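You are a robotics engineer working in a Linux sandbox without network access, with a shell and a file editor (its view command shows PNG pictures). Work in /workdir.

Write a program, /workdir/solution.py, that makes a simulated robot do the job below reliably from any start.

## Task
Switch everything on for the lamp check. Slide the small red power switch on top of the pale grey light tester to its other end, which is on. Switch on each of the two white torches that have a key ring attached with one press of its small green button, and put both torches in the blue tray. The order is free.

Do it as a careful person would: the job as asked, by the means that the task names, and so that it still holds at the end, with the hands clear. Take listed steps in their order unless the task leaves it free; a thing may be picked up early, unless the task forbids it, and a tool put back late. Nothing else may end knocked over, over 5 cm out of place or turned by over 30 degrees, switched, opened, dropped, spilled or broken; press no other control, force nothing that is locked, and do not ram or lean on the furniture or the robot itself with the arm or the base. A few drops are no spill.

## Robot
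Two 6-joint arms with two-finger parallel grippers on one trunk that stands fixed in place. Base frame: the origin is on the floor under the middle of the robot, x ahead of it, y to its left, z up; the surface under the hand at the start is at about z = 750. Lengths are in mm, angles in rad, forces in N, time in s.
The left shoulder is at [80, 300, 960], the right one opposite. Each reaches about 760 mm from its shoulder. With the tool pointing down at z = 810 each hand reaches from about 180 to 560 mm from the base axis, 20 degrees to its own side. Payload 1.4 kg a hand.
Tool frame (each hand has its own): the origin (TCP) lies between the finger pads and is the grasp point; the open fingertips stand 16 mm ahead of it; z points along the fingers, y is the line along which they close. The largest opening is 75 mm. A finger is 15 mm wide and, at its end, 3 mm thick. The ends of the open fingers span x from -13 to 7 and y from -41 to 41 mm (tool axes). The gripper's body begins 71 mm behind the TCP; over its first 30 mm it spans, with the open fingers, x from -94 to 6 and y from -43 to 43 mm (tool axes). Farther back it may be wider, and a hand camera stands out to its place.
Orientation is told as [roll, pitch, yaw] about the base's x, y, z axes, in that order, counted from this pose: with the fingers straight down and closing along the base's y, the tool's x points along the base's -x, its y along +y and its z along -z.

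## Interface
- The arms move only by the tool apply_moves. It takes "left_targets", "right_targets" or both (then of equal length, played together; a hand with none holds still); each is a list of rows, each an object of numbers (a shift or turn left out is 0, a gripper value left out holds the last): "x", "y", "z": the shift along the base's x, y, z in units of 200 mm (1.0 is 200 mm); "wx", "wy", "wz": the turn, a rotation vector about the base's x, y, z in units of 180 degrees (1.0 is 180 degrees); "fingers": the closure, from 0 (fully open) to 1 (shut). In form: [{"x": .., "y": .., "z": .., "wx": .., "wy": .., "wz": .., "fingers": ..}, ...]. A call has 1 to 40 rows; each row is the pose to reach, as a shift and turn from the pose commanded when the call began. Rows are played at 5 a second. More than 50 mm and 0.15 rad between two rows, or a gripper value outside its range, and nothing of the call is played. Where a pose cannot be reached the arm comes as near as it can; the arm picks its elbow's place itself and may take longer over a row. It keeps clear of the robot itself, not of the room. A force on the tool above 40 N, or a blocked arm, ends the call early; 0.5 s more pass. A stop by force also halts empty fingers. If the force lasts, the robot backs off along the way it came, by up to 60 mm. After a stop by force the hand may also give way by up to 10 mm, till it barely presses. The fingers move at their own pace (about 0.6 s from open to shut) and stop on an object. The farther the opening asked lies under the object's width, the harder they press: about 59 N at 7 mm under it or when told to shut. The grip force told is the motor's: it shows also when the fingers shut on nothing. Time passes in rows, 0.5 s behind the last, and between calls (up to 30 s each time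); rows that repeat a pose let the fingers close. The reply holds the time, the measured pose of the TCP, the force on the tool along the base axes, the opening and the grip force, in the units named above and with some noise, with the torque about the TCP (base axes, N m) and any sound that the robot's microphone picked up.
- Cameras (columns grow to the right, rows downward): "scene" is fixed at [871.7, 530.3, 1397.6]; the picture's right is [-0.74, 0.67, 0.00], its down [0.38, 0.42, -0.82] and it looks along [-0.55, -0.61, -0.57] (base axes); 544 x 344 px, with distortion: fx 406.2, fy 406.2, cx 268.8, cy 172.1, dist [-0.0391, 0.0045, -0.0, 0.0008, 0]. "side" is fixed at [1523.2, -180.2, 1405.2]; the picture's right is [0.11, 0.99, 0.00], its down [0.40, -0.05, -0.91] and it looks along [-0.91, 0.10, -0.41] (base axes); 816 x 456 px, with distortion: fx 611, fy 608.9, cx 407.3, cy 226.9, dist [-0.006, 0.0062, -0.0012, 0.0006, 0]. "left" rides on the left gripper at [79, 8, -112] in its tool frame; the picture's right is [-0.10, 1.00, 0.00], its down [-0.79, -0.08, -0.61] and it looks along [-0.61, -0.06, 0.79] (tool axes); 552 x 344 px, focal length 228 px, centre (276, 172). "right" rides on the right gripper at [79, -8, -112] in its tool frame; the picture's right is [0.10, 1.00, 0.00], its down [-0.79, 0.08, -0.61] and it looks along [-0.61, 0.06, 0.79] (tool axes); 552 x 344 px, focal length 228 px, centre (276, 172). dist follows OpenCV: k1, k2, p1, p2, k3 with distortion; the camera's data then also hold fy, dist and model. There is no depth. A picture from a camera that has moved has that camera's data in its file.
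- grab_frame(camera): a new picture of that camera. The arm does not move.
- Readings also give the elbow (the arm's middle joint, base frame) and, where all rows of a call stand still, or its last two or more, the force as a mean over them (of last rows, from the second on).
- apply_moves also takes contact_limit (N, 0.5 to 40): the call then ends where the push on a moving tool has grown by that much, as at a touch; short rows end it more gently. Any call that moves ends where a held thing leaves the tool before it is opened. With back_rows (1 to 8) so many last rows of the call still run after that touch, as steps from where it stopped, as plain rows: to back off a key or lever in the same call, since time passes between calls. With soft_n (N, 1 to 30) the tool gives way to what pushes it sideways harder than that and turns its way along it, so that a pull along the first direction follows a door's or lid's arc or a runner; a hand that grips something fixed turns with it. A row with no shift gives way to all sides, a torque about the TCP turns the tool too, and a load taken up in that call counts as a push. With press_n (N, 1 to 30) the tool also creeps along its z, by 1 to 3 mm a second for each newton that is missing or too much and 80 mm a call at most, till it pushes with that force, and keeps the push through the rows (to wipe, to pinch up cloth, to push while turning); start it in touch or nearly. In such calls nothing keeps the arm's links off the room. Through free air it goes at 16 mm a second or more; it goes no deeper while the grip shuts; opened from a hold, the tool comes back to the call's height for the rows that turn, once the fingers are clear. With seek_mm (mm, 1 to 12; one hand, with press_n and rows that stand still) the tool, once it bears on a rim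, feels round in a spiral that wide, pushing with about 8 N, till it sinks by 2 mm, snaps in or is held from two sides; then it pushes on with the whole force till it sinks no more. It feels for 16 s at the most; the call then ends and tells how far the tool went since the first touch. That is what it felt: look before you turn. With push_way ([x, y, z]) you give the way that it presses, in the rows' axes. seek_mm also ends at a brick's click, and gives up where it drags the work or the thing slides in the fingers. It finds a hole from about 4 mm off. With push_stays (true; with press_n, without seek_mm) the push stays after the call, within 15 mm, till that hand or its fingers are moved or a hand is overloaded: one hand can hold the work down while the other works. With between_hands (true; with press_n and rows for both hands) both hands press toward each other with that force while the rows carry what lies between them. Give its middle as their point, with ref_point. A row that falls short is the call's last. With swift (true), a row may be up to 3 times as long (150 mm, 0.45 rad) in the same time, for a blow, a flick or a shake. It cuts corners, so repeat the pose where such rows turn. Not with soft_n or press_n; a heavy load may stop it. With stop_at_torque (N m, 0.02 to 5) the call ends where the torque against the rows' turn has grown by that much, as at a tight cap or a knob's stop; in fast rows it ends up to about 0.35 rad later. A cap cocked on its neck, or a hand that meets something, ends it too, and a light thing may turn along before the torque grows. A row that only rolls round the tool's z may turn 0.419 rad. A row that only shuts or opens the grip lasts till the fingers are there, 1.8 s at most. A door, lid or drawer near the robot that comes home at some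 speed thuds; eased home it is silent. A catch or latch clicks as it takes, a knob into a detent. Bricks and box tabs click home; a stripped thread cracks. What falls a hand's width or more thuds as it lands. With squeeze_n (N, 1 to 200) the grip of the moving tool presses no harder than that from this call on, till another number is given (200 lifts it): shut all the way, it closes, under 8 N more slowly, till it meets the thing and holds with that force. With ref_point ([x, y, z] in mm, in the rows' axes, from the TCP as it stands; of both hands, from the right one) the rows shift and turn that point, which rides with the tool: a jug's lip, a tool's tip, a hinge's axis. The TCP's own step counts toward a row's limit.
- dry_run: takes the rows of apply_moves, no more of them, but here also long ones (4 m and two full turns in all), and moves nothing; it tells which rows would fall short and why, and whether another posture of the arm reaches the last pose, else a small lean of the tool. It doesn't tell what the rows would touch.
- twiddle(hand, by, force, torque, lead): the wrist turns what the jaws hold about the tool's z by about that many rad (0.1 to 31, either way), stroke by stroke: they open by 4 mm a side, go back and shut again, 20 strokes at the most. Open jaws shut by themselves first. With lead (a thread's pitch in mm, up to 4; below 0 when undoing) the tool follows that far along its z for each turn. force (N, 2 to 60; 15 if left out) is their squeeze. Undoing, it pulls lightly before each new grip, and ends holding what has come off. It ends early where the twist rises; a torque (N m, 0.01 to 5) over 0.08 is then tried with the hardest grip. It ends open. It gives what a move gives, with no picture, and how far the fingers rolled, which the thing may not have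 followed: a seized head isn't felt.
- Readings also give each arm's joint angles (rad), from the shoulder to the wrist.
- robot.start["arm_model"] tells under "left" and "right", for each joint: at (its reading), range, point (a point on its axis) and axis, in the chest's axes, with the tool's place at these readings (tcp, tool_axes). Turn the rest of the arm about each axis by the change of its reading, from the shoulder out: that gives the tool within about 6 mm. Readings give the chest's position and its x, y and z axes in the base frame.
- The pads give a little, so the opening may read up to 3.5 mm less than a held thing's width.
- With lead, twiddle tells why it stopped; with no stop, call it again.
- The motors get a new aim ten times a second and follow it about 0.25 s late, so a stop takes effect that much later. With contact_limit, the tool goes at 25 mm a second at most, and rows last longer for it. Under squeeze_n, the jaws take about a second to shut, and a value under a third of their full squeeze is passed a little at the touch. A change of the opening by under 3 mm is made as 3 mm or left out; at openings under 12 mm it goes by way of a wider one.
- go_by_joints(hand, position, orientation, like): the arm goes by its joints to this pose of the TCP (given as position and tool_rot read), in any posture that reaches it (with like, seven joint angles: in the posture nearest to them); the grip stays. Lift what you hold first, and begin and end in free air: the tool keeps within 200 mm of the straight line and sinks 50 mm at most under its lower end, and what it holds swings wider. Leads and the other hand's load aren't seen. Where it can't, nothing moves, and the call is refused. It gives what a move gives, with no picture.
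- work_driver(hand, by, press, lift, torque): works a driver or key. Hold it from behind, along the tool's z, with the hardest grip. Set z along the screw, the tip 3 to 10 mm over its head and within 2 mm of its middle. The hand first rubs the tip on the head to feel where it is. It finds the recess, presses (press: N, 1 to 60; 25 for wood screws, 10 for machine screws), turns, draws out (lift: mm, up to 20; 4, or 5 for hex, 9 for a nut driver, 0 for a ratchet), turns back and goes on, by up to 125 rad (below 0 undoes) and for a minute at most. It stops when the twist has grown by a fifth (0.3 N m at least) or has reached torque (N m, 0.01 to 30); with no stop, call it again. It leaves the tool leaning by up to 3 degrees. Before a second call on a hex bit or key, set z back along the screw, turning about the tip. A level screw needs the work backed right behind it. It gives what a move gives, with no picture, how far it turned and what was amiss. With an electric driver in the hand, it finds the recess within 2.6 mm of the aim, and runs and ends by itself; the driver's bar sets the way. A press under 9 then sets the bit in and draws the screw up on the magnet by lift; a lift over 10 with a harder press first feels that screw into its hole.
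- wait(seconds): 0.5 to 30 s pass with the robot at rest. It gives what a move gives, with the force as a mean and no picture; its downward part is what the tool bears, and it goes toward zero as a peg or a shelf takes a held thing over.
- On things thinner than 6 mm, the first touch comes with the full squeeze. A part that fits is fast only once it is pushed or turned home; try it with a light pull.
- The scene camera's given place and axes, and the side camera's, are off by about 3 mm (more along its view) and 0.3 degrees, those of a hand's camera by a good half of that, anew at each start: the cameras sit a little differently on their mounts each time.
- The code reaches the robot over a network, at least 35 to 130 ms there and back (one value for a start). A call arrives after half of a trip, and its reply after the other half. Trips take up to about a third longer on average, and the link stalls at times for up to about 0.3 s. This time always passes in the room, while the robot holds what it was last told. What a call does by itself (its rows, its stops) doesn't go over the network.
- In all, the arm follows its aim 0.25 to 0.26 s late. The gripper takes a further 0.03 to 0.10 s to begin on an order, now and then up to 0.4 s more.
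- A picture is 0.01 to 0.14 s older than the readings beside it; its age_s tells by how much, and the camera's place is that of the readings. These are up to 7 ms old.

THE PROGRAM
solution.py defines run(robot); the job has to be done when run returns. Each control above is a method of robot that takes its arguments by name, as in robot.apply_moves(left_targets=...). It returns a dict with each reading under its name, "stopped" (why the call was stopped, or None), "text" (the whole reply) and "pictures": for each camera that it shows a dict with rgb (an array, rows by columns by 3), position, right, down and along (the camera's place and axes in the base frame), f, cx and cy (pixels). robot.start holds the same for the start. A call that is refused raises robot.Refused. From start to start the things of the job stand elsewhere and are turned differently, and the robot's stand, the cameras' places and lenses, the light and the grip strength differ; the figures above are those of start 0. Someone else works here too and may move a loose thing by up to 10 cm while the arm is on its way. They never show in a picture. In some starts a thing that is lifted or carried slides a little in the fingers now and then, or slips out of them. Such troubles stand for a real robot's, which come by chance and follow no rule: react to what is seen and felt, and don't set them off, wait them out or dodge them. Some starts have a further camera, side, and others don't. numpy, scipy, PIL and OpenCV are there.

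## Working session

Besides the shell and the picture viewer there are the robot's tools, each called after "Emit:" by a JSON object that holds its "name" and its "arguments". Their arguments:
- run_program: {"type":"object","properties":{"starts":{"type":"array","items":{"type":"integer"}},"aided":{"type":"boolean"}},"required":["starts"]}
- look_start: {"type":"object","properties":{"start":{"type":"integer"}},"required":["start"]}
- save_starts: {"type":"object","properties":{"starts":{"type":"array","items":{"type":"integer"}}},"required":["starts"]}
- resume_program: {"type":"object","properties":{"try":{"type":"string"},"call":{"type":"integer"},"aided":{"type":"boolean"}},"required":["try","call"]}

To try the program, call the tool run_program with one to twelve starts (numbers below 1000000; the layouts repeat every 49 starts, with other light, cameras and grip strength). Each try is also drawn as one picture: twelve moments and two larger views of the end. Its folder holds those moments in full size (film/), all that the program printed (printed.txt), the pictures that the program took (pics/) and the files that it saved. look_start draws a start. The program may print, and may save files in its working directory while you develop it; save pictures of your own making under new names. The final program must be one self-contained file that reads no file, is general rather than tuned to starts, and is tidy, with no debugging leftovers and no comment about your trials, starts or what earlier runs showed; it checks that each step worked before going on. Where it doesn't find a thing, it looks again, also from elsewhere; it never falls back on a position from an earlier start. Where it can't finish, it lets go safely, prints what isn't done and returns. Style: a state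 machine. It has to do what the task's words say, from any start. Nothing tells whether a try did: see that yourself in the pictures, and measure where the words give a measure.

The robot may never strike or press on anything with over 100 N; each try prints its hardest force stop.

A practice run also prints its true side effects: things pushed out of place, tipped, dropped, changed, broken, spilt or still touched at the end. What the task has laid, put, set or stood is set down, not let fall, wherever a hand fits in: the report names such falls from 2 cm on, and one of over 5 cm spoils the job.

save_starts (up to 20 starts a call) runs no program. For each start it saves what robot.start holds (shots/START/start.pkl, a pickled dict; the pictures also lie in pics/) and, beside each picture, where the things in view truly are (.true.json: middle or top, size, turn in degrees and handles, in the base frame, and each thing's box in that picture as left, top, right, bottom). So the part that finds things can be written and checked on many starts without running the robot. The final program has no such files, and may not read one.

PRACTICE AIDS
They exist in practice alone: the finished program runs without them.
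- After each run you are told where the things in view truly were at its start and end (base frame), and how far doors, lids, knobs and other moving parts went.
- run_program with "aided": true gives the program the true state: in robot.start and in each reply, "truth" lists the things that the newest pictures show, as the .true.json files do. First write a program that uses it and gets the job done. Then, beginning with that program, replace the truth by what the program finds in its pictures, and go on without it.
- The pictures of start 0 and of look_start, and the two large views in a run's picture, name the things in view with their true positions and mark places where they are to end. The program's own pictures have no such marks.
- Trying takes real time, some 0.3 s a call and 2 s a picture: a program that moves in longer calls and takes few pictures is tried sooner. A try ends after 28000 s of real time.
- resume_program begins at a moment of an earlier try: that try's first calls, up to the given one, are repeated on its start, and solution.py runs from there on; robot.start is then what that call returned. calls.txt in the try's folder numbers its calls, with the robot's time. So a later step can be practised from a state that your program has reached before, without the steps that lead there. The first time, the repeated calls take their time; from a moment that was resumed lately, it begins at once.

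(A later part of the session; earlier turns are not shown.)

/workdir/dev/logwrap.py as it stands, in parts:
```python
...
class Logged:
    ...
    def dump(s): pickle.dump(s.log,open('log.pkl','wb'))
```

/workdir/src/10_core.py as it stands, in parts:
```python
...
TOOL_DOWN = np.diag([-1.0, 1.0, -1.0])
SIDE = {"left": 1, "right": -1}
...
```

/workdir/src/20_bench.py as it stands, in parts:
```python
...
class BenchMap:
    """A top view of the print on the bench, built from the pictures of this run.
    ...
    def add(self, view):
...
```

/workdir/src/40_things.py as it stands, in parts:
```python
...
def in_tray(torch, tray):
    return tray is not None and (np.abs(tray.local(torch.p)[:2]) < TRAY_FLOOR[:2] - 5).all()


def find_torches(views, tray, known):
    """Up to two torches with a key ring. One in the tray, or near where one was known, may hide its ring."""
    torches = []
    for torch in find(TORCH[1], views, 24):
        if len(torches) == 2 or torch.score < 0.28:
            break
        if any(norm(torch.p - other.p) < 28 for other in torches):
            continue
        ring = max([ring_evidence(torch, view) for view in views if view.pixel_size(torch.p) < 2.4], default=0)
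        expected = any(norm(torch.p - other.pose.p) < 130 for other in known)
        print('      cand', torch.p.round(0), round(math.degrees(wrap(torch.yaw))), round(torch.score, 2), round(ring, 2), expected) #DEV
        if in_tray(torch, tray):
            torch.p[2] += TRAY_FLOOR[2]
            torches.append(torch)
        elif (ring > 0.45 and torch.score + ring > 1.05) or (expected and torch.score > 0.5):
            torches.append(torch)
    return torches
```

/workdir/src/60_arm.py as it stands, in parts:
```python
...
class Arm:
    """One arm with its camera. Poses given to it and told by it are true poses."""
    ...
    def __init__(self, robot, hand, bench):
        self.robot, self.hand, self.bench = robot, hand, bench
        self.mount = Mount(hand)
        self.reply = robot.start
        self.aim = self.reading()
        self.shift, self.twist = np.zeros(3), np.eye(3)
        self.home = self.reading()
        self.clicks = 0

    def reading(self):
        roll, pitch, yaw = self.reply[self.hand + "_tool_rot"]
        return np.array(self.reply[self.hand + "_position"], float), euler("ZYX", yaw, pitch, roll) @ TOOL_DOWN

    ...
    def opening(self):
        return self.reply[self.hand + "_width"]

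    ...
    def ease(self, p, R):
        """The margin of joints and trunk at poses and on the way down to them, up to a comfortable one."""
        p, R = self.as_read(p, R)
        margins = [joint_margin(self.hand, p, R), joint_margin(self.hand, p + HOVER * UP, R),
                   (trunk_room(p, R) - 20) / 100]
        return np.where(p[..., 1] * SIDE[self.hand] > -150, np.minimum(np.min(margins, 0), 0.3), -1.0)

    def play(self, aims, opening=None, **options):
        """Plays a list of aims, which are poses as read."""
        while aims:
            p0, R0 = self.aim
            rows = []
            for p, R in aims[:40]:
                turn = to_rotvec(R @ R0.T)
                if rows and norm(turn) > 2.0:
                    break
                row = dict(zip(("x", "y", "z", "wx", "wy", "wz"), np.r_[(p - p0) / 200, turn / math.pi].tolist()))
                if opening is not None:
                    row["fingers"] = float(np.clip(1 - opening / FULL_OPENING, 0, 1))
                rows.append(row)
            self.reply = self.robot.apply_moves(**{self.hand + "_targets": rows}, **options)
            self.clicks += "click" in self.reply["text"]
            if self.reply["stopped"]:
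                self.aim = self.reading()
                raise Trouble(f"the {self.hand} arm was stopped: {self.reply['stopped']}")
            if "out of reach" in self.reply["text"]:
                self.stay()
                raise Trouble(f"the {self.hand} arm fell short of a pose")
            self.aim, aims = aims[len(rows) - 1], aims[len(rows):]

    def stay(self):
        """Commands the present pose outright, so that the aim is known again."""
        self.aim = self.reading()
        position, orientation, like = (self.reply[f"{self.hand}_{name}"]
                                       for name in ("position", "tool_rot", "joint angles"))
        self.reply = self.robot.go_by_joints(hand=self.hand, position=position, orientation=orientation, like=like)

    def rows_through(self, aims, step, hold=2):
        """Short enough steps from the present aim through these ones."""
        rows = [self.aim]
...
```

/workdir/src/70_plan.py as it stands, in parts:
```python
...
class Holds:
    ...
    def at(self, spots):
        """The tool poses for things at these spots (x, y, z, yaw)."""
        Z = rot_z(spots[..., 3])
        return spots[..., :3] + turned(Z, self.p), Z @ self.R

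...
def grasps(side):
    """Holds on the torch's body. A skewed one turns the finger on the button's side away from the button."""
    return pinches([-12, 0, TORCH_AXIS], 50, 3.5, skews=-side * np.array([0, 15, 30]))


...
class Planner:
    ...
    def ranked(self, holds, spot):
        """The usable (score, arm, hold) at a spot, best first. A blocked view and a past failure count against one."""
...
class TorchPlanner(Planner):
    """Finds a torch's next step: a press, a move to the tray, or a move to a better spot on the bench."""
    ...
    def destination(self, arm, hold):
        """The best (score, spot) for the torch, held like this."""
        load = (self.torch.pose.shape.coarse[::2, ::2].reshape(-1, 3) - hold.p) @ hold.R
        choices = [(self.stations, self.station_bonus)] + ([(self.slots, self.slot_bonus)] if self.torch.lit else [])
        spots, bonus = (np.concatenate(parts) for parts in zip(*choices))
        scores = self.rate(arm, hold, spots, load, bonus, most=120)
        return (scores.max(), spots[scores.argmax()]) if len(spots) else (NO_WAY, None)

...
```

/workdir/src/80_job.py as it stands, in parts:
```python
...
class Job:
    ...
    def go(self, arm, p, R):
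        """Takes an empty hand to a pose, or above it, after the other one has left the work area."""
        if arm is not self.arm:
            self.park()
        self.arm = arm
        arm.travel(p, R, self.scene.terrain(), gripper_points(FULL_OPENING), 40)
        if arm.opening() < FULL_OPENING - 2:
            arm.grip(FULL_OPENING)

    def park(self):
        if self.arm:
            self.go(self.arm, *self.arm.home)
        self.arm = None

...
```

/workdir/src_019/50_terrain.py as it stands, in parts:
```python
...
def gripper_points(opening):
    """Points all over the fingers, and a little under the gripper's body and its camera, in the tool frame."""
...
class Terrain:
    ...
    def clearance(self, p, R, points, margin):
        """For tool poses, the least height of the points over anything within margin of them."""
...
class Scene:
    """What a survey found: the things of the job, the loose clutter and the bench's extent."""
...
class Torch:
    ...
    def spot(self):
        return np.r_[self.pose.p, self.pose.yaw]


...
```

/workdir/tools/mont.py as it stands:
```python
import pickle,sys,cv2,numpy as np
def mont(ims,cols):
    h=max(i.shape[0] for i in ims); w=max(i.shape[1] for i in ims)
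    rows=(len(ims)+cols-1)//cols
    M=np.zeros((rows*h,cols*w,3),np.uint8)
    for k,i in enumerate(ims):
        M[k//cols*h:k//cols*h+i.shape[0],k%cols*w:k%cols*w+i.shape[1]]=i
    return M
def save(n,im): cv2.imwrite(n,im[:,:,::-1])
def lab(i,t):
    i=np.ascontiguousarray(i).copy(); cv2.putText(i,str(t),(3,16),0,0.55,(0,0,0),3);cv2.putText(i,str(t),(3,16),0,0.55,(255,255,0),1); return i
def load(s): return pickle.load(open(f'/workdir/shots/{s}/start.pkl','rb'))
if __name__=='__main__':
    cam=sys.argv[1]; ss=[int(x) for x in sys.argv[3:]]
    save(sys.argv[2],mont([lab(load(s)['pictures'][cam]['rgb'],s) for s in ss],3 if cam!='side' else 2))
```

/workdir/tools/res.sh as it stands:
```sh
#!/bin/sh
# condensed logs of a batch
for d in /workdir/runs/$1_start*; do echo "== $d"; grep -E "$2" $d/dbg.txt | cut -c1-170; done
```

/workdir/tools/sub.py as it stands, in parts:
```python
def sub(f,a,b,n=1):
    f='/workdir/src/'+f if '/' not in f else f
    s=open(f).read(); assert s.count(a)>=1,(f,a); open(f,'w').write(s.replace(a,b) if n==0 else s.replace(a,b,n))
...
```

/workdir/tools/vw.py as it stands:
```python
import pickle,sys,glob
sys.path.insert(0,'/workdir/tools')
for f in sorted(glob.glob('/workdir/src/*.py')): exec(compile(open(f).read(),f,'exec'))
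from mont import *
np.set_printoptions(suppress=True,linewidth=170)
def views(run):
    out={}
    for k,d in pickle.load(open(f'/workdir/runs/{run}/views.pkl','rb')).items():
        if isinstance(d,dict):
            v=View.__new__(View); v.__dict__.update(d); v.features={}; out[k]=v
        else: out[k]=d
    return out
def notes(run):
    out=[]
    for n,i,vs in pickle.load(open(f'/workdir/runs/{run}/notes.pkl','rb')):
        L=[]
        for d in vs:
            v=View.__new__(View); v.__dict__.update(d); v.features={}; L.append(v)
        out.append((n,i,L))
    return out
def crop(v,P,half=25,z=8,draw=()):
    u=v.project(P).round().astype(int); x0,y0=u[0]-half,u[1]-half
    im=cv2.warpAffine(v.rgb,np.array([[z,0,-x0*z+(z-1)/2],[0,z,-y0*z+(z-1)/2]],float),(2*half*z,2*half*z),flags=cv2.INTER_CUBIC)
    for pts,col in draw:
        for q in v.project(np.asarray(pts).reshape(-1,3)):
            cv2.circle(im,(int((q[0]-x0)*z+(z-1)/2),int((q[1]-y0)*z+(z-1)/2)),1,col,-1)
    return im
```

```bash
cd /workdir && sed -n 120,150p runs/024_start930026/dbg.txt | cut -c1-200; cat > /tmp/a.py <<'E'
exec(open('/workdir/tools/vw.py').read())
L=pickle.load(open('/workdir/runs/024_start930026/log.pkl','rb'))
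# replay aims
for i in range(205,250):
    n,k,o=L[i]
    if n=='apply_moves':
        h='right' if 'right_targets' in k else 'left'
        r=k[h+'_targets'][-1]
        print(i,h,len(k[h+'_targets']),'shift',np.round([r['x']*200,r['y']*200,r['z']*200],1),np.round([r['wx']*180,r['wy']*180,r['wz']*180],1),'->',o[h+'_position'],o[h+'_joint angles'],o[h+'_ft_force'])
    else: print(i,n)
E
python /tmp/a.py
```

```text
   sight [401.3  51.9 750. ] 136.4 fit 0.97 contrast 0.77 ring 0.96 slot 0.27 glow 1.47 True 249
   miss [ 0.6  4.  -8.1] [-0.5  0.   0.2]
Trouble: the hand did not get into its place
[392] recover
[395] survey
      cand [402.  52. 750.] 136 0.72 1.0 True
      cand [ 527. -116.  750.] 58 0.64 0.34 True
    [(array([539.2, 300.4, 750. ]), -0.8), (array([ 551.9, -129.4,  750. ]), -30.4), (array([401.6,  51.9, 750. ]), 136.4), (array([ 527.5, -116.4,  754. ]), 58.1)] [False, True]
[422] choose
   plan press right [ 8.  0. -0.] ease 0.3
   sight [401.3  52.  750. ] 136.4 fit 1.0 contrast 0.84 ring 1.0 slot 0.3 glow 1.18 True 270
[436] press
   sight [401.3  51.9 750. ] 136.5 fit 0.95 contrast 0.85 ring 1.0 slot 0.24 glow 1.23 True 275
   sight [401.3  51.9 750. ] 136.4 fit 0.93 contrast 0.77 ring 1.0 slot 0.24 glow 1.46 True 282
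   miss [ 0.5  3.6 -6.1] [-0.3  0.1  0.4]
   sight [401.2  51.8 750. ] 136.4 fit 0.96 contrast 0.78 ring 1.0 slot 0.24 glow 1.46 True 289
   miss [ 1.3 -1.2 -6.1] [ 0.8 -0.6 -0. ]
   sight [401.4  51.9 750. ] 136.5 fit 0.94 contrast 0.78 ring 1.0 slot 0.26 glow 1.49 True 296
   miss [ 0.7  2.3 -5.2] [0.  0.1 0. ]
   sight [401.3  51.9 750. ] 136.4 fit 0.96 contrast 0.8 ring 0.97 slot 0.23 glow 1.43 True 303
   miss [ 0.7 -5.6 -1.9] [ 1.1 -1.   0.2]
   sight [401.2  51.9 750. ] 136.5 fit 0.95 contrast 0.79 ring 1.0 slot 0.25 glow 1.46 True 310
   miss [ 0.8  1.2 -1.4] [-0.1 -0.2  0. ]
   >> 311 apply_moves ['heard: click']
   pressed 28.6 8.4
   sight [400.5  49.6 750. ] 134.5 fit 0.96 contrast 0.79 ring 0.6 slot 0.22 glow 2.43 True 313
[489] choose
   plan pick right [180.   0.  20.] ease 0.22
   sight [400.6  49.5 750. ] 134.6 fit 0.99 contrast 0.69 ring 0.92 slot 0.28 glow 0.99 True 318
[499] pick
   sight [400.6  49.4 750. ] 134.6 fit 0.92 contrast 0.51 ring 0.88 slot 0.27 glow 1.0 True 323
205 left 16 shift [  8.1 253.3  60.2] [-11.1  34.5  45.8] -> [390.1, 287.5, 892.6] [0.014, 0.387, 0.0, 1.703, 1.0, 1.52, -0.016] [-2.3, -0.4, -1.3]
206 left 3 shift [0. 0. 0.] [0. 0. 0.] -> [390.4, 287.1, 892.8] [0.016, 0.387, 0.0, 1.703, 1.0, 1.52, -0.012] [0.7, 0.8, -1.3]
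207 right 20 shift [ 34.4 265.7 -32.9] [-11.4  -0.9 112.7] -> [431.9, -26.7, 854.5] [0.745, 0.778, 0.0, 1.257, 1.016, 1.63, -1.241] [5.2, 3.1, 0.4]
208 right 7 shift [-37.6  94.3 -14.2] [-3.  -0.8 31.3] -> [393.0, 67.4, 842.8] [0.948, 0.887, 0.0, 1.117, 1.054, 1.644, -1.583] [-3.1, -5.3, 0.3]
209 grab_frame
210 right 5 shift [-11.4  11.1 -34.4] [2.7 1.9 0.1] -> [386.9, 79.4, 811.9] [0.96, 0.916, 0.0, 1.182, 0.934, 1.606, -1.583] [0.2, 0.2, 3.2]
211 right 3 shift [-3.2 -0.5 -4.6] [-0.4  1.3 -0.3] -> [381.7, 77.1, 804.0] [0.96, 0.932, 0.0, 1.18, 0.944, 1.592, -1.571] [-1.1, -2.1, 1.7]
212 right 3 shift [2.2 2.  3.3] [ 0.3 -0.3  0.5] -> [382.6, 80.5, 807.3] [0.962, 0.935, 0.0, 1.161, 0.955, 1.588, -1.576] [0.1, -1.7, 1.5]
213 right 2 shift [-0.3  0.   1.3] [ 0.2 -0.8  0. ] -> [381.4, 79.2, 803.8] [0.963, 0.935, 0.0, 1.173, 0.944, 1.592, -1.574] [2.1, 1.0, 0.6]
214 grab_frame
215 right 6 shift [ -0.   -2.8 -32.9] [-0.4  0.4 -0.2] -> [381.2, 78.7, 776.9] [0.963, 0.967, 0.0, 1.23, 0.848, 1.59, -1.574] [-2.6, -3.5, 0.7]
216 right 3 shift [2.2 0.9 2.2] [-0.2  0.2 -0.2] -> [382.7, 78.4, 777.8] [0.96, 0.976, 0.0, 1.206, 0.871, 1.59, -1.576] [-3.3, -4.8, 1.4]
217 right 3 shift [-1.  -1.2 -1.1] [-0.3  0.2 -0.2] -> [382.2, 77.4, 777.0] [0.96, 0.981, 0.0, 1.201, 0.88, 1.59, -1.576] [-4.0, -4.3, 1.7]
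218 right 4 shift [ 7.1 10.6 15.2] [ 2.9 -2.1 -0. ] -> [386.6, 84.2, 779.7] [0.962, 0.979, 0.0, 1.196, 0.853, 1.593, -1.573] [0.9, 1.8, -0.7]
219 right 4 shift [ -8.9 -12.5  -8.7] [-2.4  1.9  0.4] -> [379.2, 73.3, 772.5] [0.96, 0.974, 0.0, 1.23, 0.864, 1.59, -1.574] [3.3, 4.7, -1.9]
220 right 3 shift [-2.8 -2.3 -9.6] [-0.4 -0.1  0.1] -> [378.2, 73.4, 770.7] [0.962, 0.972, 0.0, 1.243, 0.85, 1.592, -1.574] [2.2, 3.1, 0.7]
221 grab_frame
222 right 3 shift [5.2 4.3 5.2] [ 0.5 -0.2 -0.6] -> [381.6, 77.2, 777.1] [0.96, 0.972, 0.0, 1.218, 0.864, 1.592, -1.571] [-2.6, -3.5, 0.5]
223 right 3 shift [1.5 0.1 0.3] [-0.1  0.2 -0.2] -> [383.1, 78.2, 778.9] [0.96, 0.972, 0.0, 1.211, 0.867, 1.592, -1.573] [-3.5, -4.3, 0.8]
224 right 3 shift [-0.9 -2.2 -3.8] [-0.5  0.4 -0. ] -> [383.1, 76.9, 776.4] [0.958, 0.981, 0.0, 1.206, 0.873, 1.592, -1.571] [-2.1, -3.3, 0.8]
225 right 3 shift [-0.   0.3  0.5] [ 0.  -0.1  0.1] -> [383.1, 76.9, 776.3] [0.958, 0.981, 0.0, 1.206, 0.873, 1.59, -1.571] [-1.6, -3.1, 1.1]
226 right 3 shift [-0.   0.4  0.6] [ 0.  -0.1  0.1] -> [383.1, 77.1, 776.5] [0.96, 0.981, 0.0, 1.204, 0.873, 1.595, -1.573] [-0.7, -0.8, 1.5]
227 right 2 shift [-1.9  0.8  1.3] [ 0.5 -0.8  0.4] -> [380.4, 75.7, 771.1] [0.963, 0.981, 0.0, 1.227, 0.853, 1.599, -1.571] [2.7, 3.6, -1.2]
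228 grab_frame
229 right 4 shift [ 3.9  4.5 11.4] [ 1.  -0.3  0.1] -> [382.3, 76.3, 775.6] [0.96, 0.977, 0.0, 1.213, 0.867, 1.595, -1.576] [-0.8, 0.1, -0.3]
230 right 3 shift [0.2 1.5 2.4] [ 0.3  0.  -0.3] -> [384.9, 79.3, 780.4] [0.958, 0.977, 0.0, 1.196, 0.876, 1.593, -1.574] [5.2, 9.0, -2.5]
231 right 4 shift [-8.4 -6.5 -8.8] [-1.5  1.1  0.4] -> [377.3, 74.2, 775.3] [0.965, 0.976, 0.0, 1.216, 0.883, 1.593, -1.573] [2.6, 2.6, -0.9]
232 right 3 shift [ 7.1  6.2 -2.2] [ 1.3 -0.9 -0.2] -> [383.4, 80.7, 778.2] [0.962, 0.976, 0.0, 1.206, 0.86, 1.592, -1.574] [-2.7, -4.2, 0.1]
233 right 3 shift [ 0.2 -1.4  1.1] [-0.4  0.3 -0.1] -> [383.9, 80.6, 780.2] [0.962, 0.977, 0.0, 1.196, 0.874, 1.592, -1.574] [-3.1, -3.3, 0.1]
234 right 2 shift [-2.2 -0.8 -0.2] [-0.2 -0.5  0.3] -> [381.8, 78.6, 774.9] [0.963, 0.977, 0.0, 1.216, 0.855, 1.597, -1.573] [2.3, 2.9, 0.0]
235 grab_frame
236 right 3 shift [2.7 2.  8.5] [ 0.7 -0.1 -0.2] -> [382.8, 78.2, 778.8] [0.96, 0.974, 0.0, 1.208, 0.871, 1.593, -1.574] [0.9, 1.1, -1.1]
237 right 3 shift [0.9 1.3 0.6] [ 0.3 -0.  -0.1] -> [384.5, 81.3, 782.3] [0.962, 0.974, 0.0, 1.194, 0.876, 1.593, -1.574] [-2.0, -2.0, -0.2]
238 right 4 shift [ -4.4  -6.9 -14.9] [-1.1  0.9 -0.2] -> [381.1, 77.8, 774.2] [0.963, 0.977, 0.0, 1.222, 0.853, 1.593, -1.569] [-2.3, -2.7, 1.6]
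239 right 3 shift [2.6 1.7 5.2] [ 0.2 -0.1  0.2] -> [383.8, 80.2, 780.8] [0.96, 0.976, 0.0, 1.197, 0.874, 1.593, -1.569] [-2.0, -2.8, 0.9]
240 right 3 shift [-1.1 -2.  -4.3] [-0.1  0.1  0.2] -> [381.9, 77.4, 773.6] [0.96, 0.976, 0.0, 1.225, 0.85, 1.593, -1.573] [1.3, 2.6, -0.2]
241 right 2 shift [-2.7  0.7 -1.7] [-0.1 -0.7  0.1] -> [381.3, 78.2, 773.1] [0.965, 0.977, 0.0, 1.227, 0.846, 1.599, -1.569] [0.7, -0.1, 0.2]
242 grab_frame
243 right 3 shift [3.  2.7 7.4] [0.5 0.2 0. ] -> [381.2, 77.3, 773.2] [0.962, 0.976, 0.0, 1.227, 0.85, 1.593, -1.576] [-0.5, -1.2, -0.5]
244 right 3 shift [ 0.5 -0.1  1.2] [-0.4  0.5 -0.4] -> [382.7, 79.8, 780.2] [0.962, 0.976, 0.0, 1.199, 0.874, 1.593, -1.573] [-3.2, -4.5, -0.8]
245 right 3 shift [ 0.4 -0.7 -1.6] [-0.   0.2 -0. ] -> [383.4, 79.8, 781.3] [0.958, 0.976, 0.0, 1.194, 0.881, 1.587, -1.574] [-2.6, -4.2, 1.2]
246 right 4 shift [-1.7 -4.6 -9.1] [-0.8 -0.3 -0. ] -> [382.5, 78.0, 774.9] [0.96, 0.979, 0.0, 1.215, 0.857, 1.593, -1.571] [-1.5, 0.0, 1.5]
247 right 3 shift [1.  1.9 4.3] [0.1 0.1 0.3] -> [382.5, 76.8, 775.3] [0.958, 0.979, 0.0, 1.211, 0.866, 1.592, -1.573] [-2.7, -2.6, -0.1]
248 right 2 shift [-2.7  0.2 -0.5] [ 0.5 -0.4  0.1] -> [380.9, 76.4, 771.1] [0.962, 0.979, 0.0, 1.229, 0.846, 1.595, -1.573] [1.3, 3.2, -0.1]
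249 grab_frame
```

```bash
cd /workdir && cat > /tmp/e.py <<'E'
import sys; sys.path.insert(0,'tools')
from sub import *
sub('src/60_arm.py','''            if "out of reach" in self.reply["text"]:
                self.stay()
''','''            if "out of reach" in self.reply["text"]:
                self.aim = self.reading()
                self.stay()
''')
between_old='''        self.aim = self.reading()
        position, orientation, like = (self.reply[f"{self.hand}_{name}"]
                                       for name in ("position", "tool_rot", "joint angles"))
        self.reply = self.robot.go_by_joints(hand=self.hand, position=position, orientation=orientation, like=like)
'''
sub('src/60_arm.py',between_old,'''        position, orientation, like = (self.reply[f"{self.hand}_{name}"]
                                       for name in ("position", "tool_rot", "joint angles"))
        with contextlib.suppress(self.robot.Refused):
            reply = self.robot.go_by_joints(hand=self.hand, position=position, orientation=orientation, like=like)
            self.aim, self.reply = self.reading(), reply
''')
sub('src/80_job.py','''        if arm is not self.arm:
            self.park()
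        self.arm = arm
''','''        if arm is not self.arm:
            self.park()
            arm.stay()
        self.arm = arm
''')
sub('src/40_things.py','(expected and torch.score > 0.5)','(expected and torch.score > 0.4)')
E
python /tmp/e.py && cat src/*.py dev/hooks.py dev/main.py > solution.py && python -c "exec(open('/workdir/solution.py').read())" && grep -n "def stay" -A9 solution.py
```

```text
914:    def stay(self):
915-        """Commands the present pose outright, so that the aim is known again."""
916-        position, orientation, like = (self.reply[f"{self.hand}_{name}"]
917-                                       for name in ("position", "tool_rot", "joint angles"))
918-        with contextlib.suppress(self.robot.Refused):
919-            reply = self.robot.go_by_joints(hand=self.hand, position=position, orientation=orientation, like=like)
920-            self.aim, self.reply = self.reading(), reply
921-
922-    def rows_through(self, aims, step, hold=2):
923-        """Short enough steps from the present aim through these ones."""
```

Emit:
{"name": "run_program", "arguments": {"starts": [930026,910041,12,22]}}

```text
start 930026: the program ran to its end; ended at 447 s after 279 calls; force stops 0; side effects: none; picture: runs/028_start930026/film.png
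truly, at the start (base frame, mm): tester power slider middle [597.0, 271.0, 817.0], slid to 0.0 (shut 0.0, open 10.0); torch middle [459.0, 136.0, 762.0], turned 95.0 degrees; blue parts tray middle [560.0, -134.0, 770.0], turned -120.0 degrees; torch middle [606.0, 153.0, 762.0], turned 114.0 degrees; light tester middle [540.0, 300.0, 781.0], turned -90.0 degrees; microfibre cloth middle [448.0, -613.0, 753.0], its own corners [[556.0, -715.0, 753.0], [551.0, -511.0, 753.0], [345.0, -515.0, 753.0], [350.0, -719.0, 754.0]], 100% lying open; mating upper half middle [720.0, 188.0, 757.0], turned 41.0 degrees; index card middle [660.0, -520.0, 751.0], turned 90.0 degrees; lower shell middle [735.0, 149.0, 757.0], turned 71.0 degrees; press ram middle [740.0, 520.0, 910.0], slid to -0.0 (shut 0.0, open 52.0); press lever middle [689.0, 562.0, 1002.0], turned to -0.0 degrees (shut 0.0, open 100.0); light module middle [734.0, 89.0, 757.0], turned -131.0 degrees; hair tie middle [817.0, -312.0, 811.0], turned 90.0 degrees; tuck box lid middle [820.0, -320.0, 804.0], turned to -0.0 degrees (shut 0.0, open 150.0); mating upper half middle [780.0, 143.0, 757.0], turned -166.0 degrees; tuck box middle [817.0, -320.0, 777.0], turned 90.0 degrees
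truly, at the end (base frame, mm): tester power slider middle [607.0, 271.0, 817.0], slid to 10.0 (shut 0.0, open 10.0); torch middle [525.0, -119.0, 766.0], turned 52.0 degrees; blue parts tray middle [559.0, -133.0, 770.0], turned -120.0 degrees; torch middle [592.0, -154.0, 766.0], turned -30.0 degrees; light tester middle [540.0, 300.0, 781.0], turned -90.0 degrees; microfibre cloth middle [448.0, -613.0, 753.0], its own corners [[556.0, -715.0, 753.0], [551.0, -511.0, 753.0], [345.0, -515.0, 753.0], [350.0, -719.0, 754.0]], 100% lying open; mating upper half middle [720.0, 188.0, 757.0], turned 41.0 degrees; index card middle [660.0, -520.0, 751.0], turned 90.0 degrees; lower shell middle [735.0, 149.0, 757.0], turned 71.0 degrees; press ram middle [740.0, 520.0, 910.0], slid to -0.0 (shut 0.0, open 52.0); press lever middle [689.0, 562.0, 1002.0], turned to -0.0 degrees (shut 0.0, open 100.0); light module middle [734.0, 89.0, 757.0], turned -131.0 degrees; hair tie middle [817.0, -312.0, 811.0], turned 90.0 degrees; mating upper half middle [780.0, 143.0, 757.0], turned -166.0 degrees; tuck box lid middle [820.0, -320.0, 804.0], turned to -0.0 degrees (shut 0.0, open 150.0); mating upper half middle [799.0, 185.0, 755.0], turned 161.0 degrees
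truly, parts that move: tester power slider slides from 0 (shut) to 10 (open) mm: 0 at the start, 0 to 10 on the way, 10 at the end; press ram slides from 0 (shut) to 52 (open) mm: -0 at the start, -0 to -0 on the way, -0 at the end; press lever turns from 0 (shut) to 100 (open) degrees: -0 at the start, -0 to -0 on the way, -0 at the end; tuck box lid turns from 0 (shut) to 150 (open) degrees: -0 at the start, -0 to -0 on the way, -0 at the end; torch button slides from 0 (shut) to 1 (open) mm: -0 at the start, -0 to 0.8 on the way, -0 at the end
Trouble: injected drop
Done.

start 910041: the program ran to its end; ended at 315 s after 210 calls; force stops 0; side effects: torch was dropped, not set down; torch was let fall 8 cm into its place; picture: runs/028_start910041/film.png
truly, at the start (base frame, mm): tester power slider middle [497.0, 221.0, 817.0], slid to 0.0 (shut 0.0, open 10.0); torch middle [390.0, -23.0, 762.0], turned -17.0 degrees; blue parts tray middle [444.0, -291.0, 770.0], turned 164.0 degrees; torch middle [549.0, -59.0, 762.0], turned 74.0 degrees; light tester middle [440.0, 250.0, 781.0], turned -90.0 degrees; press ram middle [640.0, 470.0, 910.0], slid to -0.0 (shut 0.0, open 52.0); mating upper half middle [620.0, 138.0, 757.0], turned 41.0 degrees; press lever middle [589.0, 512.0, 1002.0], turned to -0.0 degrees (shut 0.0, open 100.0); hair tie middle [717.0, -362.0, 811.0], turned 90.0 degrees; lower shell middle [635.0, 99.0, 757.0], turned 71.0 degrees; tuck box lid middle [720.0, -370.0, 804.0], turned to -0.0 degrees (shut 0.0, open 150.0); index card middle [560.0, -570.0, 751.0], turned 90.0 degrees; tuck box middle [717.0, -370.0, 777.0], turned 90.0 degrees; mating upper half middle [699.0, 135.0, 755.0], turned 161.0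 degrees; mating upper half middle [680.0, 93.0, 757.0], turned -166.0 degrees; light module middle [634.0, 39.0, 757.0], turned -131.0 degrees
truly, at the end (base frame, mm): tester power slider middle [507.0, 221.0, 817.0], slid to 10.0 (shut 0.0, open 10.0); torch middle [445.0, -154.0, 766.0], turned 13.0 degrees; blue parts tray middle [444.0, -291.0, 770.0], turned 164.0 degrees; torch middle [454.0, -257.0, 766.0], turned 29.0 degrees; light tester middle [440.0, 250.0, 781.0], turned -90.0 degrees; press ram middle [640.0, 470.0, 910.0], slid to -0.0 (shut 0.0, open 52.0); mating upper half middle [620.0, 138.0, 757.0], turned 41.0 degrees; press lever middle [589.0, 512.0, 1002.0], turned to -0.0 degrees (shut 0.0, open 100.0); hair tie middle [717.0, -362.0, 811.0], turned 90.0 degrees; lower shell middle [635.0, 99.0, 757.0], turned 71.0 degrees; tuck box lid middle [720.0, -370.0, 804.0], turned to -0.0 degrees (shut 0.0, open 150.0); index card middle [560.0, -570.0, 751.0], turned 90.0 degrees; tuck box middle [717.0, -370.0, 777.0], turned 90.0 degrees; mating upper half middle [699.0, 135.0, 755.0], turned 161.0 degrees; mating upper half middle [680.0, 93.0, 757.0], turned -166.0 degrees; light module middle [634.0, 39.0, 757.0], turned -131.0 degrees
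truly, parts that move: tester power slider slides from 0 (shut) to 10 (open) mm: 0 at the start, 0 to 10 on the way, 10 at the end; press ram slides from 0 (shut) to 52 (open) mm: -0 at the start, -0 to -0 on the way, -0 at the end; press lever turns from 0 (shut) to 100 (open) degrees: -0 at the start, -0 to -0 on the way, -0 at the end; tuck box lid turns from 0 (shut) to 150 (open) degrees: -0 at the start, -0 to -0 on the way, -0 at the end; torch button slides from 0 (shut) to 1 (open) mm: -0 at the start, -0 to -0 on the way, -0 at the end
Trouble: injected drop
Not done: 1 of the torches not in the tray

start 12: the program ran to its end; ended at 305 s after 193 calls; force stops 0; side effects: none; picture: runs/028_start12/film.png
truly, at the start (base frame, mm): tester power slider middle [497.0, 221.0, 817.0], slid to 0.0 (shut 0.0, open 10.0); torch middle [337.0, 24.0, 762.0], turned 61.0 degrees; blue parts tray middle [438.0, -306.0, 770.0], turned -146.0 degrees; torch middle [473.0, -108.0, 762.0], turned -172.0 degrees; light tester middle [440.0, 250.0, 781.0], turned -90.0 degrees; press ram middle [640.0, 470.0, 910.0], slid to -0.0 (shut 0.0, open 52.0); mating upper half middle [620.0, 138.0, 757.0], turned 41.0 degrees; press lever middle [589.0, 512.0, 1002.0], turned to -0.0 degrees (shut 0.0, open 100.0); hair tie middle [717.0, -362.0, 811.0], turned 90.0 degrees; lower shell middle [635.0, 99.0, 757.0], turned 71.0 degrees; tuck box lid middle [720.0, -370.0, 804.0], turned to -0.0 degrees (shut 0.0, open 150.0); index card middle [560.0, -570.0, 751.0], turned 90.0 degrees; tuck box middle [717.0, -370.0, 777.0], turned 90.0 degrees; mating upper half middle [699.0, 135.0, 755.0], turned 161.0 degrees; mating upper half middle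 [680.0, 93.0, 757.0], turned -166.0 degrees; light module middle [634.0, 39.0, 757.0], turned -131.0 degrees
truly, at the end (base frame, mm): tester power slider middle [507.0, 221.0, 817.0], slid to 10.0 (shut 0.0, open 10.0); torch middle [454.0, -337.0, 766.0], turned -86.0 degrees; blue parts tray middle [438.0, -306.0, 770.0], turned -146.0 degrees; torch middle [441.0, -261.0, 766.0], turned 123.0 degrees; light tester middle [440.0, 250.0, 781.0], turned -90.0 degrees; press ram middle [640.0, 470.0, 910.0], slid to -0.0 (shut 0.0, open 52.0); mating upper half middle [620.0, 138.0, 757.0], turned 41.0 degrees; press lever middle [589.0, 512.0, 1002.0], turned to -0.0 degrees (shut 0.0, open 100.0); hair tie middle [717.0, -362.0, 811.0], turned 90.0 degrees; lower shell middle [635.0, 99.0, 757.0], turned 71.0 degrees; tuck box lid middle [720.0, -370.0, 804.0], turned to -0.0 degrees (shut 0.0, open 150.0); index card middle [560.0, -570.0, 751.0], turned 90.0 degrees; tuck box middle [717.0, -370.0, 777.0], turned 90.0 degrees; mating upper half middle [699.0, 135.0, 755.0], turned 161.0 degrees; mating upper half middle [680.0, 93.0, 757.0], turned -166.0 degrees; light module middle [634.0, 39.0, 757.0], turned -131.0 degrees
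truly, parts that move: tester power slider slides from 0 (shut) to 10 (open) mm: 0 at the start, 0 to 10 on the way, 10 at the end; press ram slides from 0 (shut) to 52 (open) mm: -0 at the start, -0 to -0 on the way, -0 at the end; press lever turns from 0 (shut) to 100 (open) degrees: -0 at the start, -0 to -0 on the way, -0 at the end; tuck box lid turns from 0 (shut) to 150 (open) degrees: -0 at the start, -0 to -0 on the way, -0 at the end; screwdriver direction slider slides from 0 (shut) to 7 (open) mm: 0 at the start, 0 to 0 on the way, 0 at the end; torch button slides from 0 (shut) to 1 (open) mm: -0 at the start, -0 to -0 on the way, -0 at the end
Done.

start 22: the program ran to its end; ended at 363 s after 250 calls; force stops 0; side effects: none; picture: runs/028_start22/film.png
truly, at the start (base frame, mm): tester power slider middle [597.0, 171.0, 817.0], slid to 0.0 (shut 0.0, open 10.0); torch middle [455.0, 24.0, 762.0], turned -72.0 degrees; blue parts tray middle [563.0, -211.0, 770.0], turned -35.0 degrees; torch middle [578.0, 49.0, 762.0], turned 110.0 degrees; light tester middle [540.0, 200.0, 781.0], turned -90.0 degrees; press lever middle [689.0, 462.0, 1002.0], turned to -0.0 degrees (shut 0.0, open 100.0); press ram middle [740.0, 420.0, 910.0], slid to -0.0 (shut 0.0, open 52.0); screw jar middle [610.0, 610.0, 780.0], turned 90.0 degrees; mating upper half middle [720.0, 88.0, 757.0], turned 41.0 degrees; torch middle [690.0, 570.0, 762.0], turned 159.0 degrees; light module middle [731.0, -70.0, 755.0], turned -96.0 degrees; index card middle [660.0, -620.0, 751.0], turned 90.0 degrees; hair tie middle [817.0, -412.0, 811.0], turned 90.0 degrees; microfibre cloth middle [448.0, -713.0, 753.0], its own corners [[556.0,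 -815.0, 753.0], [551.0, -611.0, 753.0], [345.0, -615.0, 753.0], [350.0, -819.0, 754.0]], 100% lying open; light module middle [770.0, -109.0, 755.0], turned -80.0 degrees; lower shell middle [735.0, 49.0, 757.0], turned 71.0 degrees
truly, at the end (base frame, mm): tester power slider middle [607.0, 171.0, 817.0], slid to 10.0 (shut 0.0, open 10.0); torch middle [480.0, -207.0, 766.0], turned -170.0 degrees; blue parts tray middle [500.0, -181.0, 770.0], turned -36.0 degrees; torch middle [509.0, -138.0, 766.0], turned 85.0 degrees; light tester middle [540.0, 200.0, 781.0], turned -90.0 degrees; press lever middle [689.0, 462.0, 1002.0], turned to -0.0 degrees (shut 0.0, open 100.0); press ram middle [740.0, 420.0, 910.0], slid to -0.0 (shut 0.0, open 52.0); mating upper half middle [720.0, 88.0, 757.0], turned 41.0 degrees; light module middle [731.0, -70.0, 755.0], turned -96.0 degrees; hair tie middle [817.0, -412.0, 811.0], turned 90.0 degrees; light module middle [770.0, -109.0, 755.0], turned -80.0 degrees; index card middle [660.0, -620.0, 751.0], turned 90.0 degrees; lower shell middle [735.0, 49.0, 757.0], turned 71.0 degrees; microfibre cloth middle [448.0, -713.0, 753.0], its own corners [[556.0, -815.0, 753.0], [551.0, -611.0, 753.0], [345.0, -615.0, 753.0], [350.0, -819.0, 754.0]], 100% lying open; tuck box lid middle [820.0, -420.0, 804.0], turned to -0.0 degrees (shut 0.0, open 150.0); tuck box middle [817.0, -420.0, 777.0], turned 90.0 degrees
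truly, parts that move: tester power slider slides from 0 (shut) to 10 (open) mm: 0 at the start, 0 to 10 on the way, 10 at the end; press lever turns from 0 (shut) to 100 (open) degrees: -0 at the start, -0 to -0 on the way, -0 at the end; press ram slides from 0 (shut) to 52 (open) mm: -0 at the start, -0 to -0 on the way, -0 at the end; tuck box lid turns from 0 (shut) to 150 (open) degrees: -0 at the start, -0 to -0 on the way, -0 at the end; torch button slides from 0 (shut) to 1 (open) mm: -0 at the start, -0 to 0.8 on the way, -0 at the end
Done.
```

```bash
cd /workdir && cut -c1-170 runs/028_start910041/dbg.txt | sed -n '/DROP/,$p'; tools/res.sh 028 'miss|>>' | head -90
```

```text
   DROP at [ 436. -188.  859.]
Trouble: injected drop
[156] recover
[161] survey
      cand [549. -59. 750.] 74 0.62 1.0 True
      cand [ 448. -154.  750.] 12 0.34 0.91 True
    [(array([439.6, 251. , 750. ]), -0.9), (array([ 443.6, -290.9,  750. ]), -106.2), (array([548.7, -59.3, 750. ]), 73.7), (array([ 448.4, -154. ,  750. ]), 12.3)] [Fals
[185] choose
   plan pick right [-0.  0. 20.] ease 0.3
   sight [548.5 -59.2 750. ] 73.6 fit 0.97 contrast 0.83 ring 1.0 slot 0.29 glow 1.02 True 124
[197] pick
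   sight [548.5 -59.5 750. ] 73.5 fit 0.97 contrast 0.75 ring 0.88 slot 0.32 glow 1.21 True 129
   sight [548.5 -59.5 750. ] 73.5 fit 0.97 contrast 0.55 ring 0.79 slot 0.33 glow 1.09 True 134
   miss [-0.5  0.4 -0.4] [ 0.  -0.  -0.1]
   gripped 31.0 17.9
   gauge [0. 0. 0.] 0.0 0.97 True 136
[211] carry
   to [425. -25. 750.] 120 0.26
   gauge [0. 0. 0.] 0.0 0.0 True 139
[217] set_down
   lowered [ 0.1 -0.7  0.3] 31.0
   sight [425.2 -24.3 750. ] 120.2 fit 1.0 contrast 0.76 ring 0.38 slot 0.31 glow 1.04 True 147
[226] choose
   plan press right [ 8.  0. -0.] ease 0.3
   sight [425.4 -24.6 750. ] 120.2 fit 1.0 contrast 0.75 ring 1.0 slot 0.29 glow 1.24 True 150
[230] press
   sight [425.3 -24.5 750. ] 120.2 fit 0.97 contrast 0.84 ring 0.91 slot 0.29 glow 1.31 True 155
   sight [425.3 -24.6 750. ] 120.4 fit 0.97 contrast 0.78 ring 0.92 slot 0.28 glow 1.48 True 160
   miss [0.2 0.4 0.4] [-0.1  0.1 -0.2]
   >> 161 apply_moves ['heard: click']
   pressed 28.8 7.0
   sight [424.7 -25.9 750. ] 116.9 fit 0.98 contrast 0.8 ring 1.0 slot 0.24 glow 2.87 True 163
[249] choose
   plan pick right [-0.  0. 10.] ease 0.3
   sight [424.6 -25.7 750. ] 117.1 fit 0.95 contrast 0.64 ring 1.0 slot 0.37 glow 1.46 True 167
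[252] pick
   sight [424.5 -25.7 750. ] 116.8 fit 1.0 contrast 0.7 ring 0.95 slot 0.32 glow 3.38 True 172
   sight [424.5 -25.6 750. ] 116.8 fit 0.92 contrast 0.55 ring 0.9 slot 0.26 glow 1.25 True 179
   miss [-2.3 -0.  -1.5] [-0.1 -0.1 -0.1]
   gripped 31.0 17.8
   gauge [0.2 0.1 0. ] 0.5 0.97 True 181
[269] carry
   to [ 453.7 -256.4  754. ] 29 0.95
   tray (array([ 443.9, -291.3,  750. ]), -105.8, 0.83, array([0.94, 0.41])) [ 432. -257.  862.] True 183
   gauge [-0.1  0.3  0. ] -0.4 0.99 True 185
[278] set_down
   lowered [0.  0.5 0.4] 31.0
   sight [ 454.  -256.5  754. ] 28.7 fit 1.0 contrast 0.81 ring 0.21 slot 0.3 glow 2.3 True 194
[291] choose
[291] survey
      cand [ 456. -256.  750.] 29 0.59 0.29 True
      cand [ 448. -154.  750.] 12 0.35 0.89 True
    [(array([439.5, 251. , 750. ]), -0.9), (array([ 443.7, -291.1,  750. ]), 73.8), (array([ 455.7, -256.2,  754. ]), 28.9), (array([ 448.3, -154.2,  750. ]), 12.3)] [Tru
[315] choose
[315] finish
Not done: 1 of the torches not in the tray
== /workdir/runs/028_start12
   miss [ 0.6 -0.2  0.3] [ 0.1 -0.1  0.1]
   miss [-0.9  0.5 -1. ] [-0.   0.3  0. ]
   miss [-1.1 -0.4 -0.8] [-0.1  0.2 -0.3]
   miss [ 2.8 -0.3 -2. ] [-0.   0.3 -0.2]
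   miss [-0.7 -0.2  1.1] [ 0.1 -0.1  0.1]
   miss [ 1.1  0.6 -0.3] [ 0.1 -0.1 -0.4]
   >> 139 apply_moves ['heard: click']
   miss [-0.1 -1.7 -1.3] [0.  0.2 0.1]
== /workdir/runs/028_start22
   miss [-0.8 -1.1 -1.9] [-0.   0.1 -0.1]
   miss [ 0.7 -1.  -1.8] [-0.1 -0.3 -0. ]
   miss [ 0.  -0.5 -0.6] [-0.   0.1 -0.1]
   miss [-1.4 -0.5 -1.1] [ 0.2  0.3 -0.1]
   miss [-2.3 -0.1 -0.7] [ 0.3  0.3 -0.1]
   miss [-1.6 -0.6 -1.7] [0.2 0.2 0. ]
   miss [-0.4 -0.5 -1.9] [ 0.2  0.1 -0. ]
   >> 115 apply_moves ['heard: click']
   miss [ 1.9  0.5 -0.5] [ 0.  -0.1 -0.2]
   miss [ 0.3 -0.9 -1. ] [ 0.1 -0.4  0.1]
   miss [-1.7  0.5 -2.2] [-0.2  0.  -0.1]
   miss [ 0.4  0.1 -0.2] [0.2 0.1 0. ]
   >> 200 apply_moves ['heard: click']
   miss [-1.7 -1.1 -0.9] [-0.1  0.  -0. ]
== /workdir/runs/028_start910041
   miss [-2.   0.1 -1.4] [0.  0.6 0.2]
   miss [-0.7 -0.2 -1.7] [-0.1  0.1  0. ]
   miss [-1.1 -0.1 -1.1] [-0.1  0.3  0.1]
   miss [ 0.5  0.  -0.1] [-0.  -0.1 -0.3]
   miss [ 1.3 -0.3 -0.1] [ 0.1 -0.1  0.1]
   >> 80 apply_moves ['heard: click']
   miss [-0.5 -0.3 -1.4] [ 0.1 -0.1  0. ]
   miss [-0.5  0.4 -0.4] [ 0.  -0.  -0.1]
   miss [0.2 0.4 0.4] [-0.1  0.1 -0.2]
   >> 161 apply_moves ['heard: click']
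   miss [-2.3 -0.  -1.5] [-0.1 -0.1 -0.1]
== /workdir/runs/028_start930026
   miss [ 0.6 -2.   0.3] [-0.1 -0.2 -0.4]
   miss [-0.6 -0.2  0.9] [ 0.1 -0.1 -0.4]
   miss [-2.3  0.7 -0.3] [-0.4  0.3 -0. ]
   miss [-1.1 -0.  -1.5] [-0.   0.2  0.1]
   >> 129 apply_moves ['heard: click']
   miss [-2.7  0.9  0.5] [-0.1  0.   0.2]
   miss [ 0.5 -1.8  0.1] [-0.  -0.2  0.1]
   miss [-0.3  2.1 -3.3] [-0.3  0.3 -0. ]
   miss [ 0.   0.4 -1.7] [-0.1  0.1 -0. ]
   >> 224 apply_moves ['heard: click']
   miss [-2.8  0.3 -1.5] [-0.2 -0.1 -0.1]
```

View /workdir/runs/028_start910041/film.png

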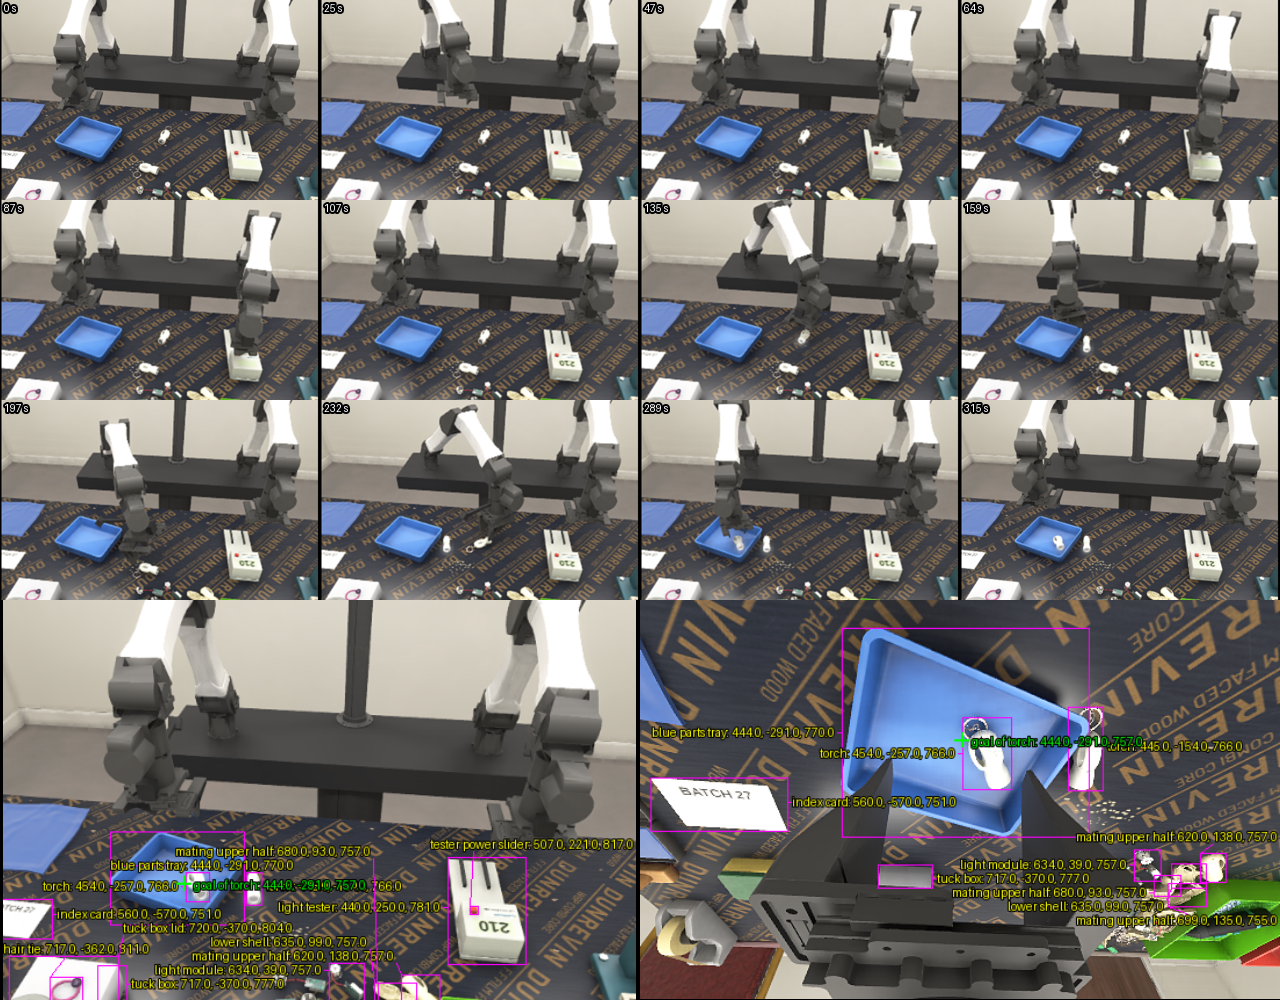

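```bash
cd /workdir && cat > /tmp/a.py <<'E'
exec(open('/workdir/tools/vw.py').read())
N=notes('028_start910041')
S=[x for x in N if x[0]=='survey']
views=S[-1][2]
class R: pass
L=pickle.load(open('/workdir/runs/028_start910041/log.pkl','rb'))
rob=R(); rob.start=L[0][2]
bench=BenchMap()
for v in views: bench.add(v)
arms=[Arm(rob,h,bench) for h in SIDE]
sc=Scene(views,bench)
t=[t for t in sc.torches if not in_tray(t.pose,sc.tray)][0]; t.lit=True
pl=TorchPlanner(sc,arms,[],t)
H=grasps(1); p,Rr=H.at(t.spot())
for arm in arms:
    e=arm.ease(p,Rr)
    cl=np.array([pl.solid.clearance(p[i],Rr[i],gripper_points(H.opening[i]),3) for i in range(len(p))])
    cl0=np.array([pl.solid.clearance(p[i],Rr[i],gripper_points(H.opening[i]-8),1) for i in range(len(p))])
    ok=e>0.01
    print(arm.hand,ok.sum(),np.sort(cl[ok])[::-1][:10].round(1),np.sort(cl0[ok])[::-1][:10].round(1))
print(len(pl.ranked(H,t.spot())))
for s,a,h in pl.ranked(H,t.spot())[:10]: print(round(s,2),a.hand,Rotation.from_matrix(h.R @ TOOL_DOWN).as_euler('ZXY', degrees=True).round(),pl.destination(a,h))
pickle.dump((sc.tray.p,sc.tray.yaw,t.spot()),open('/tmp/x.pkl','wb'))
E
python /tmp/a.py
```

```text
      cand [ 456. -256.  750.] 29 0.59 0.29 False
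      cand [ 448. -154.  750.] 12 0.35 0.89 False
left 0 [] []
right 131 [-20.9 -20.9 -20.9 -20.9 -20.9 -22.7 -22.7 -22.7 -22.7 -22.7] [  2.8   2.4   2.4   2.4   2.4   2.4  -1.3  -2.7 -16.6 -16.7]
0
```

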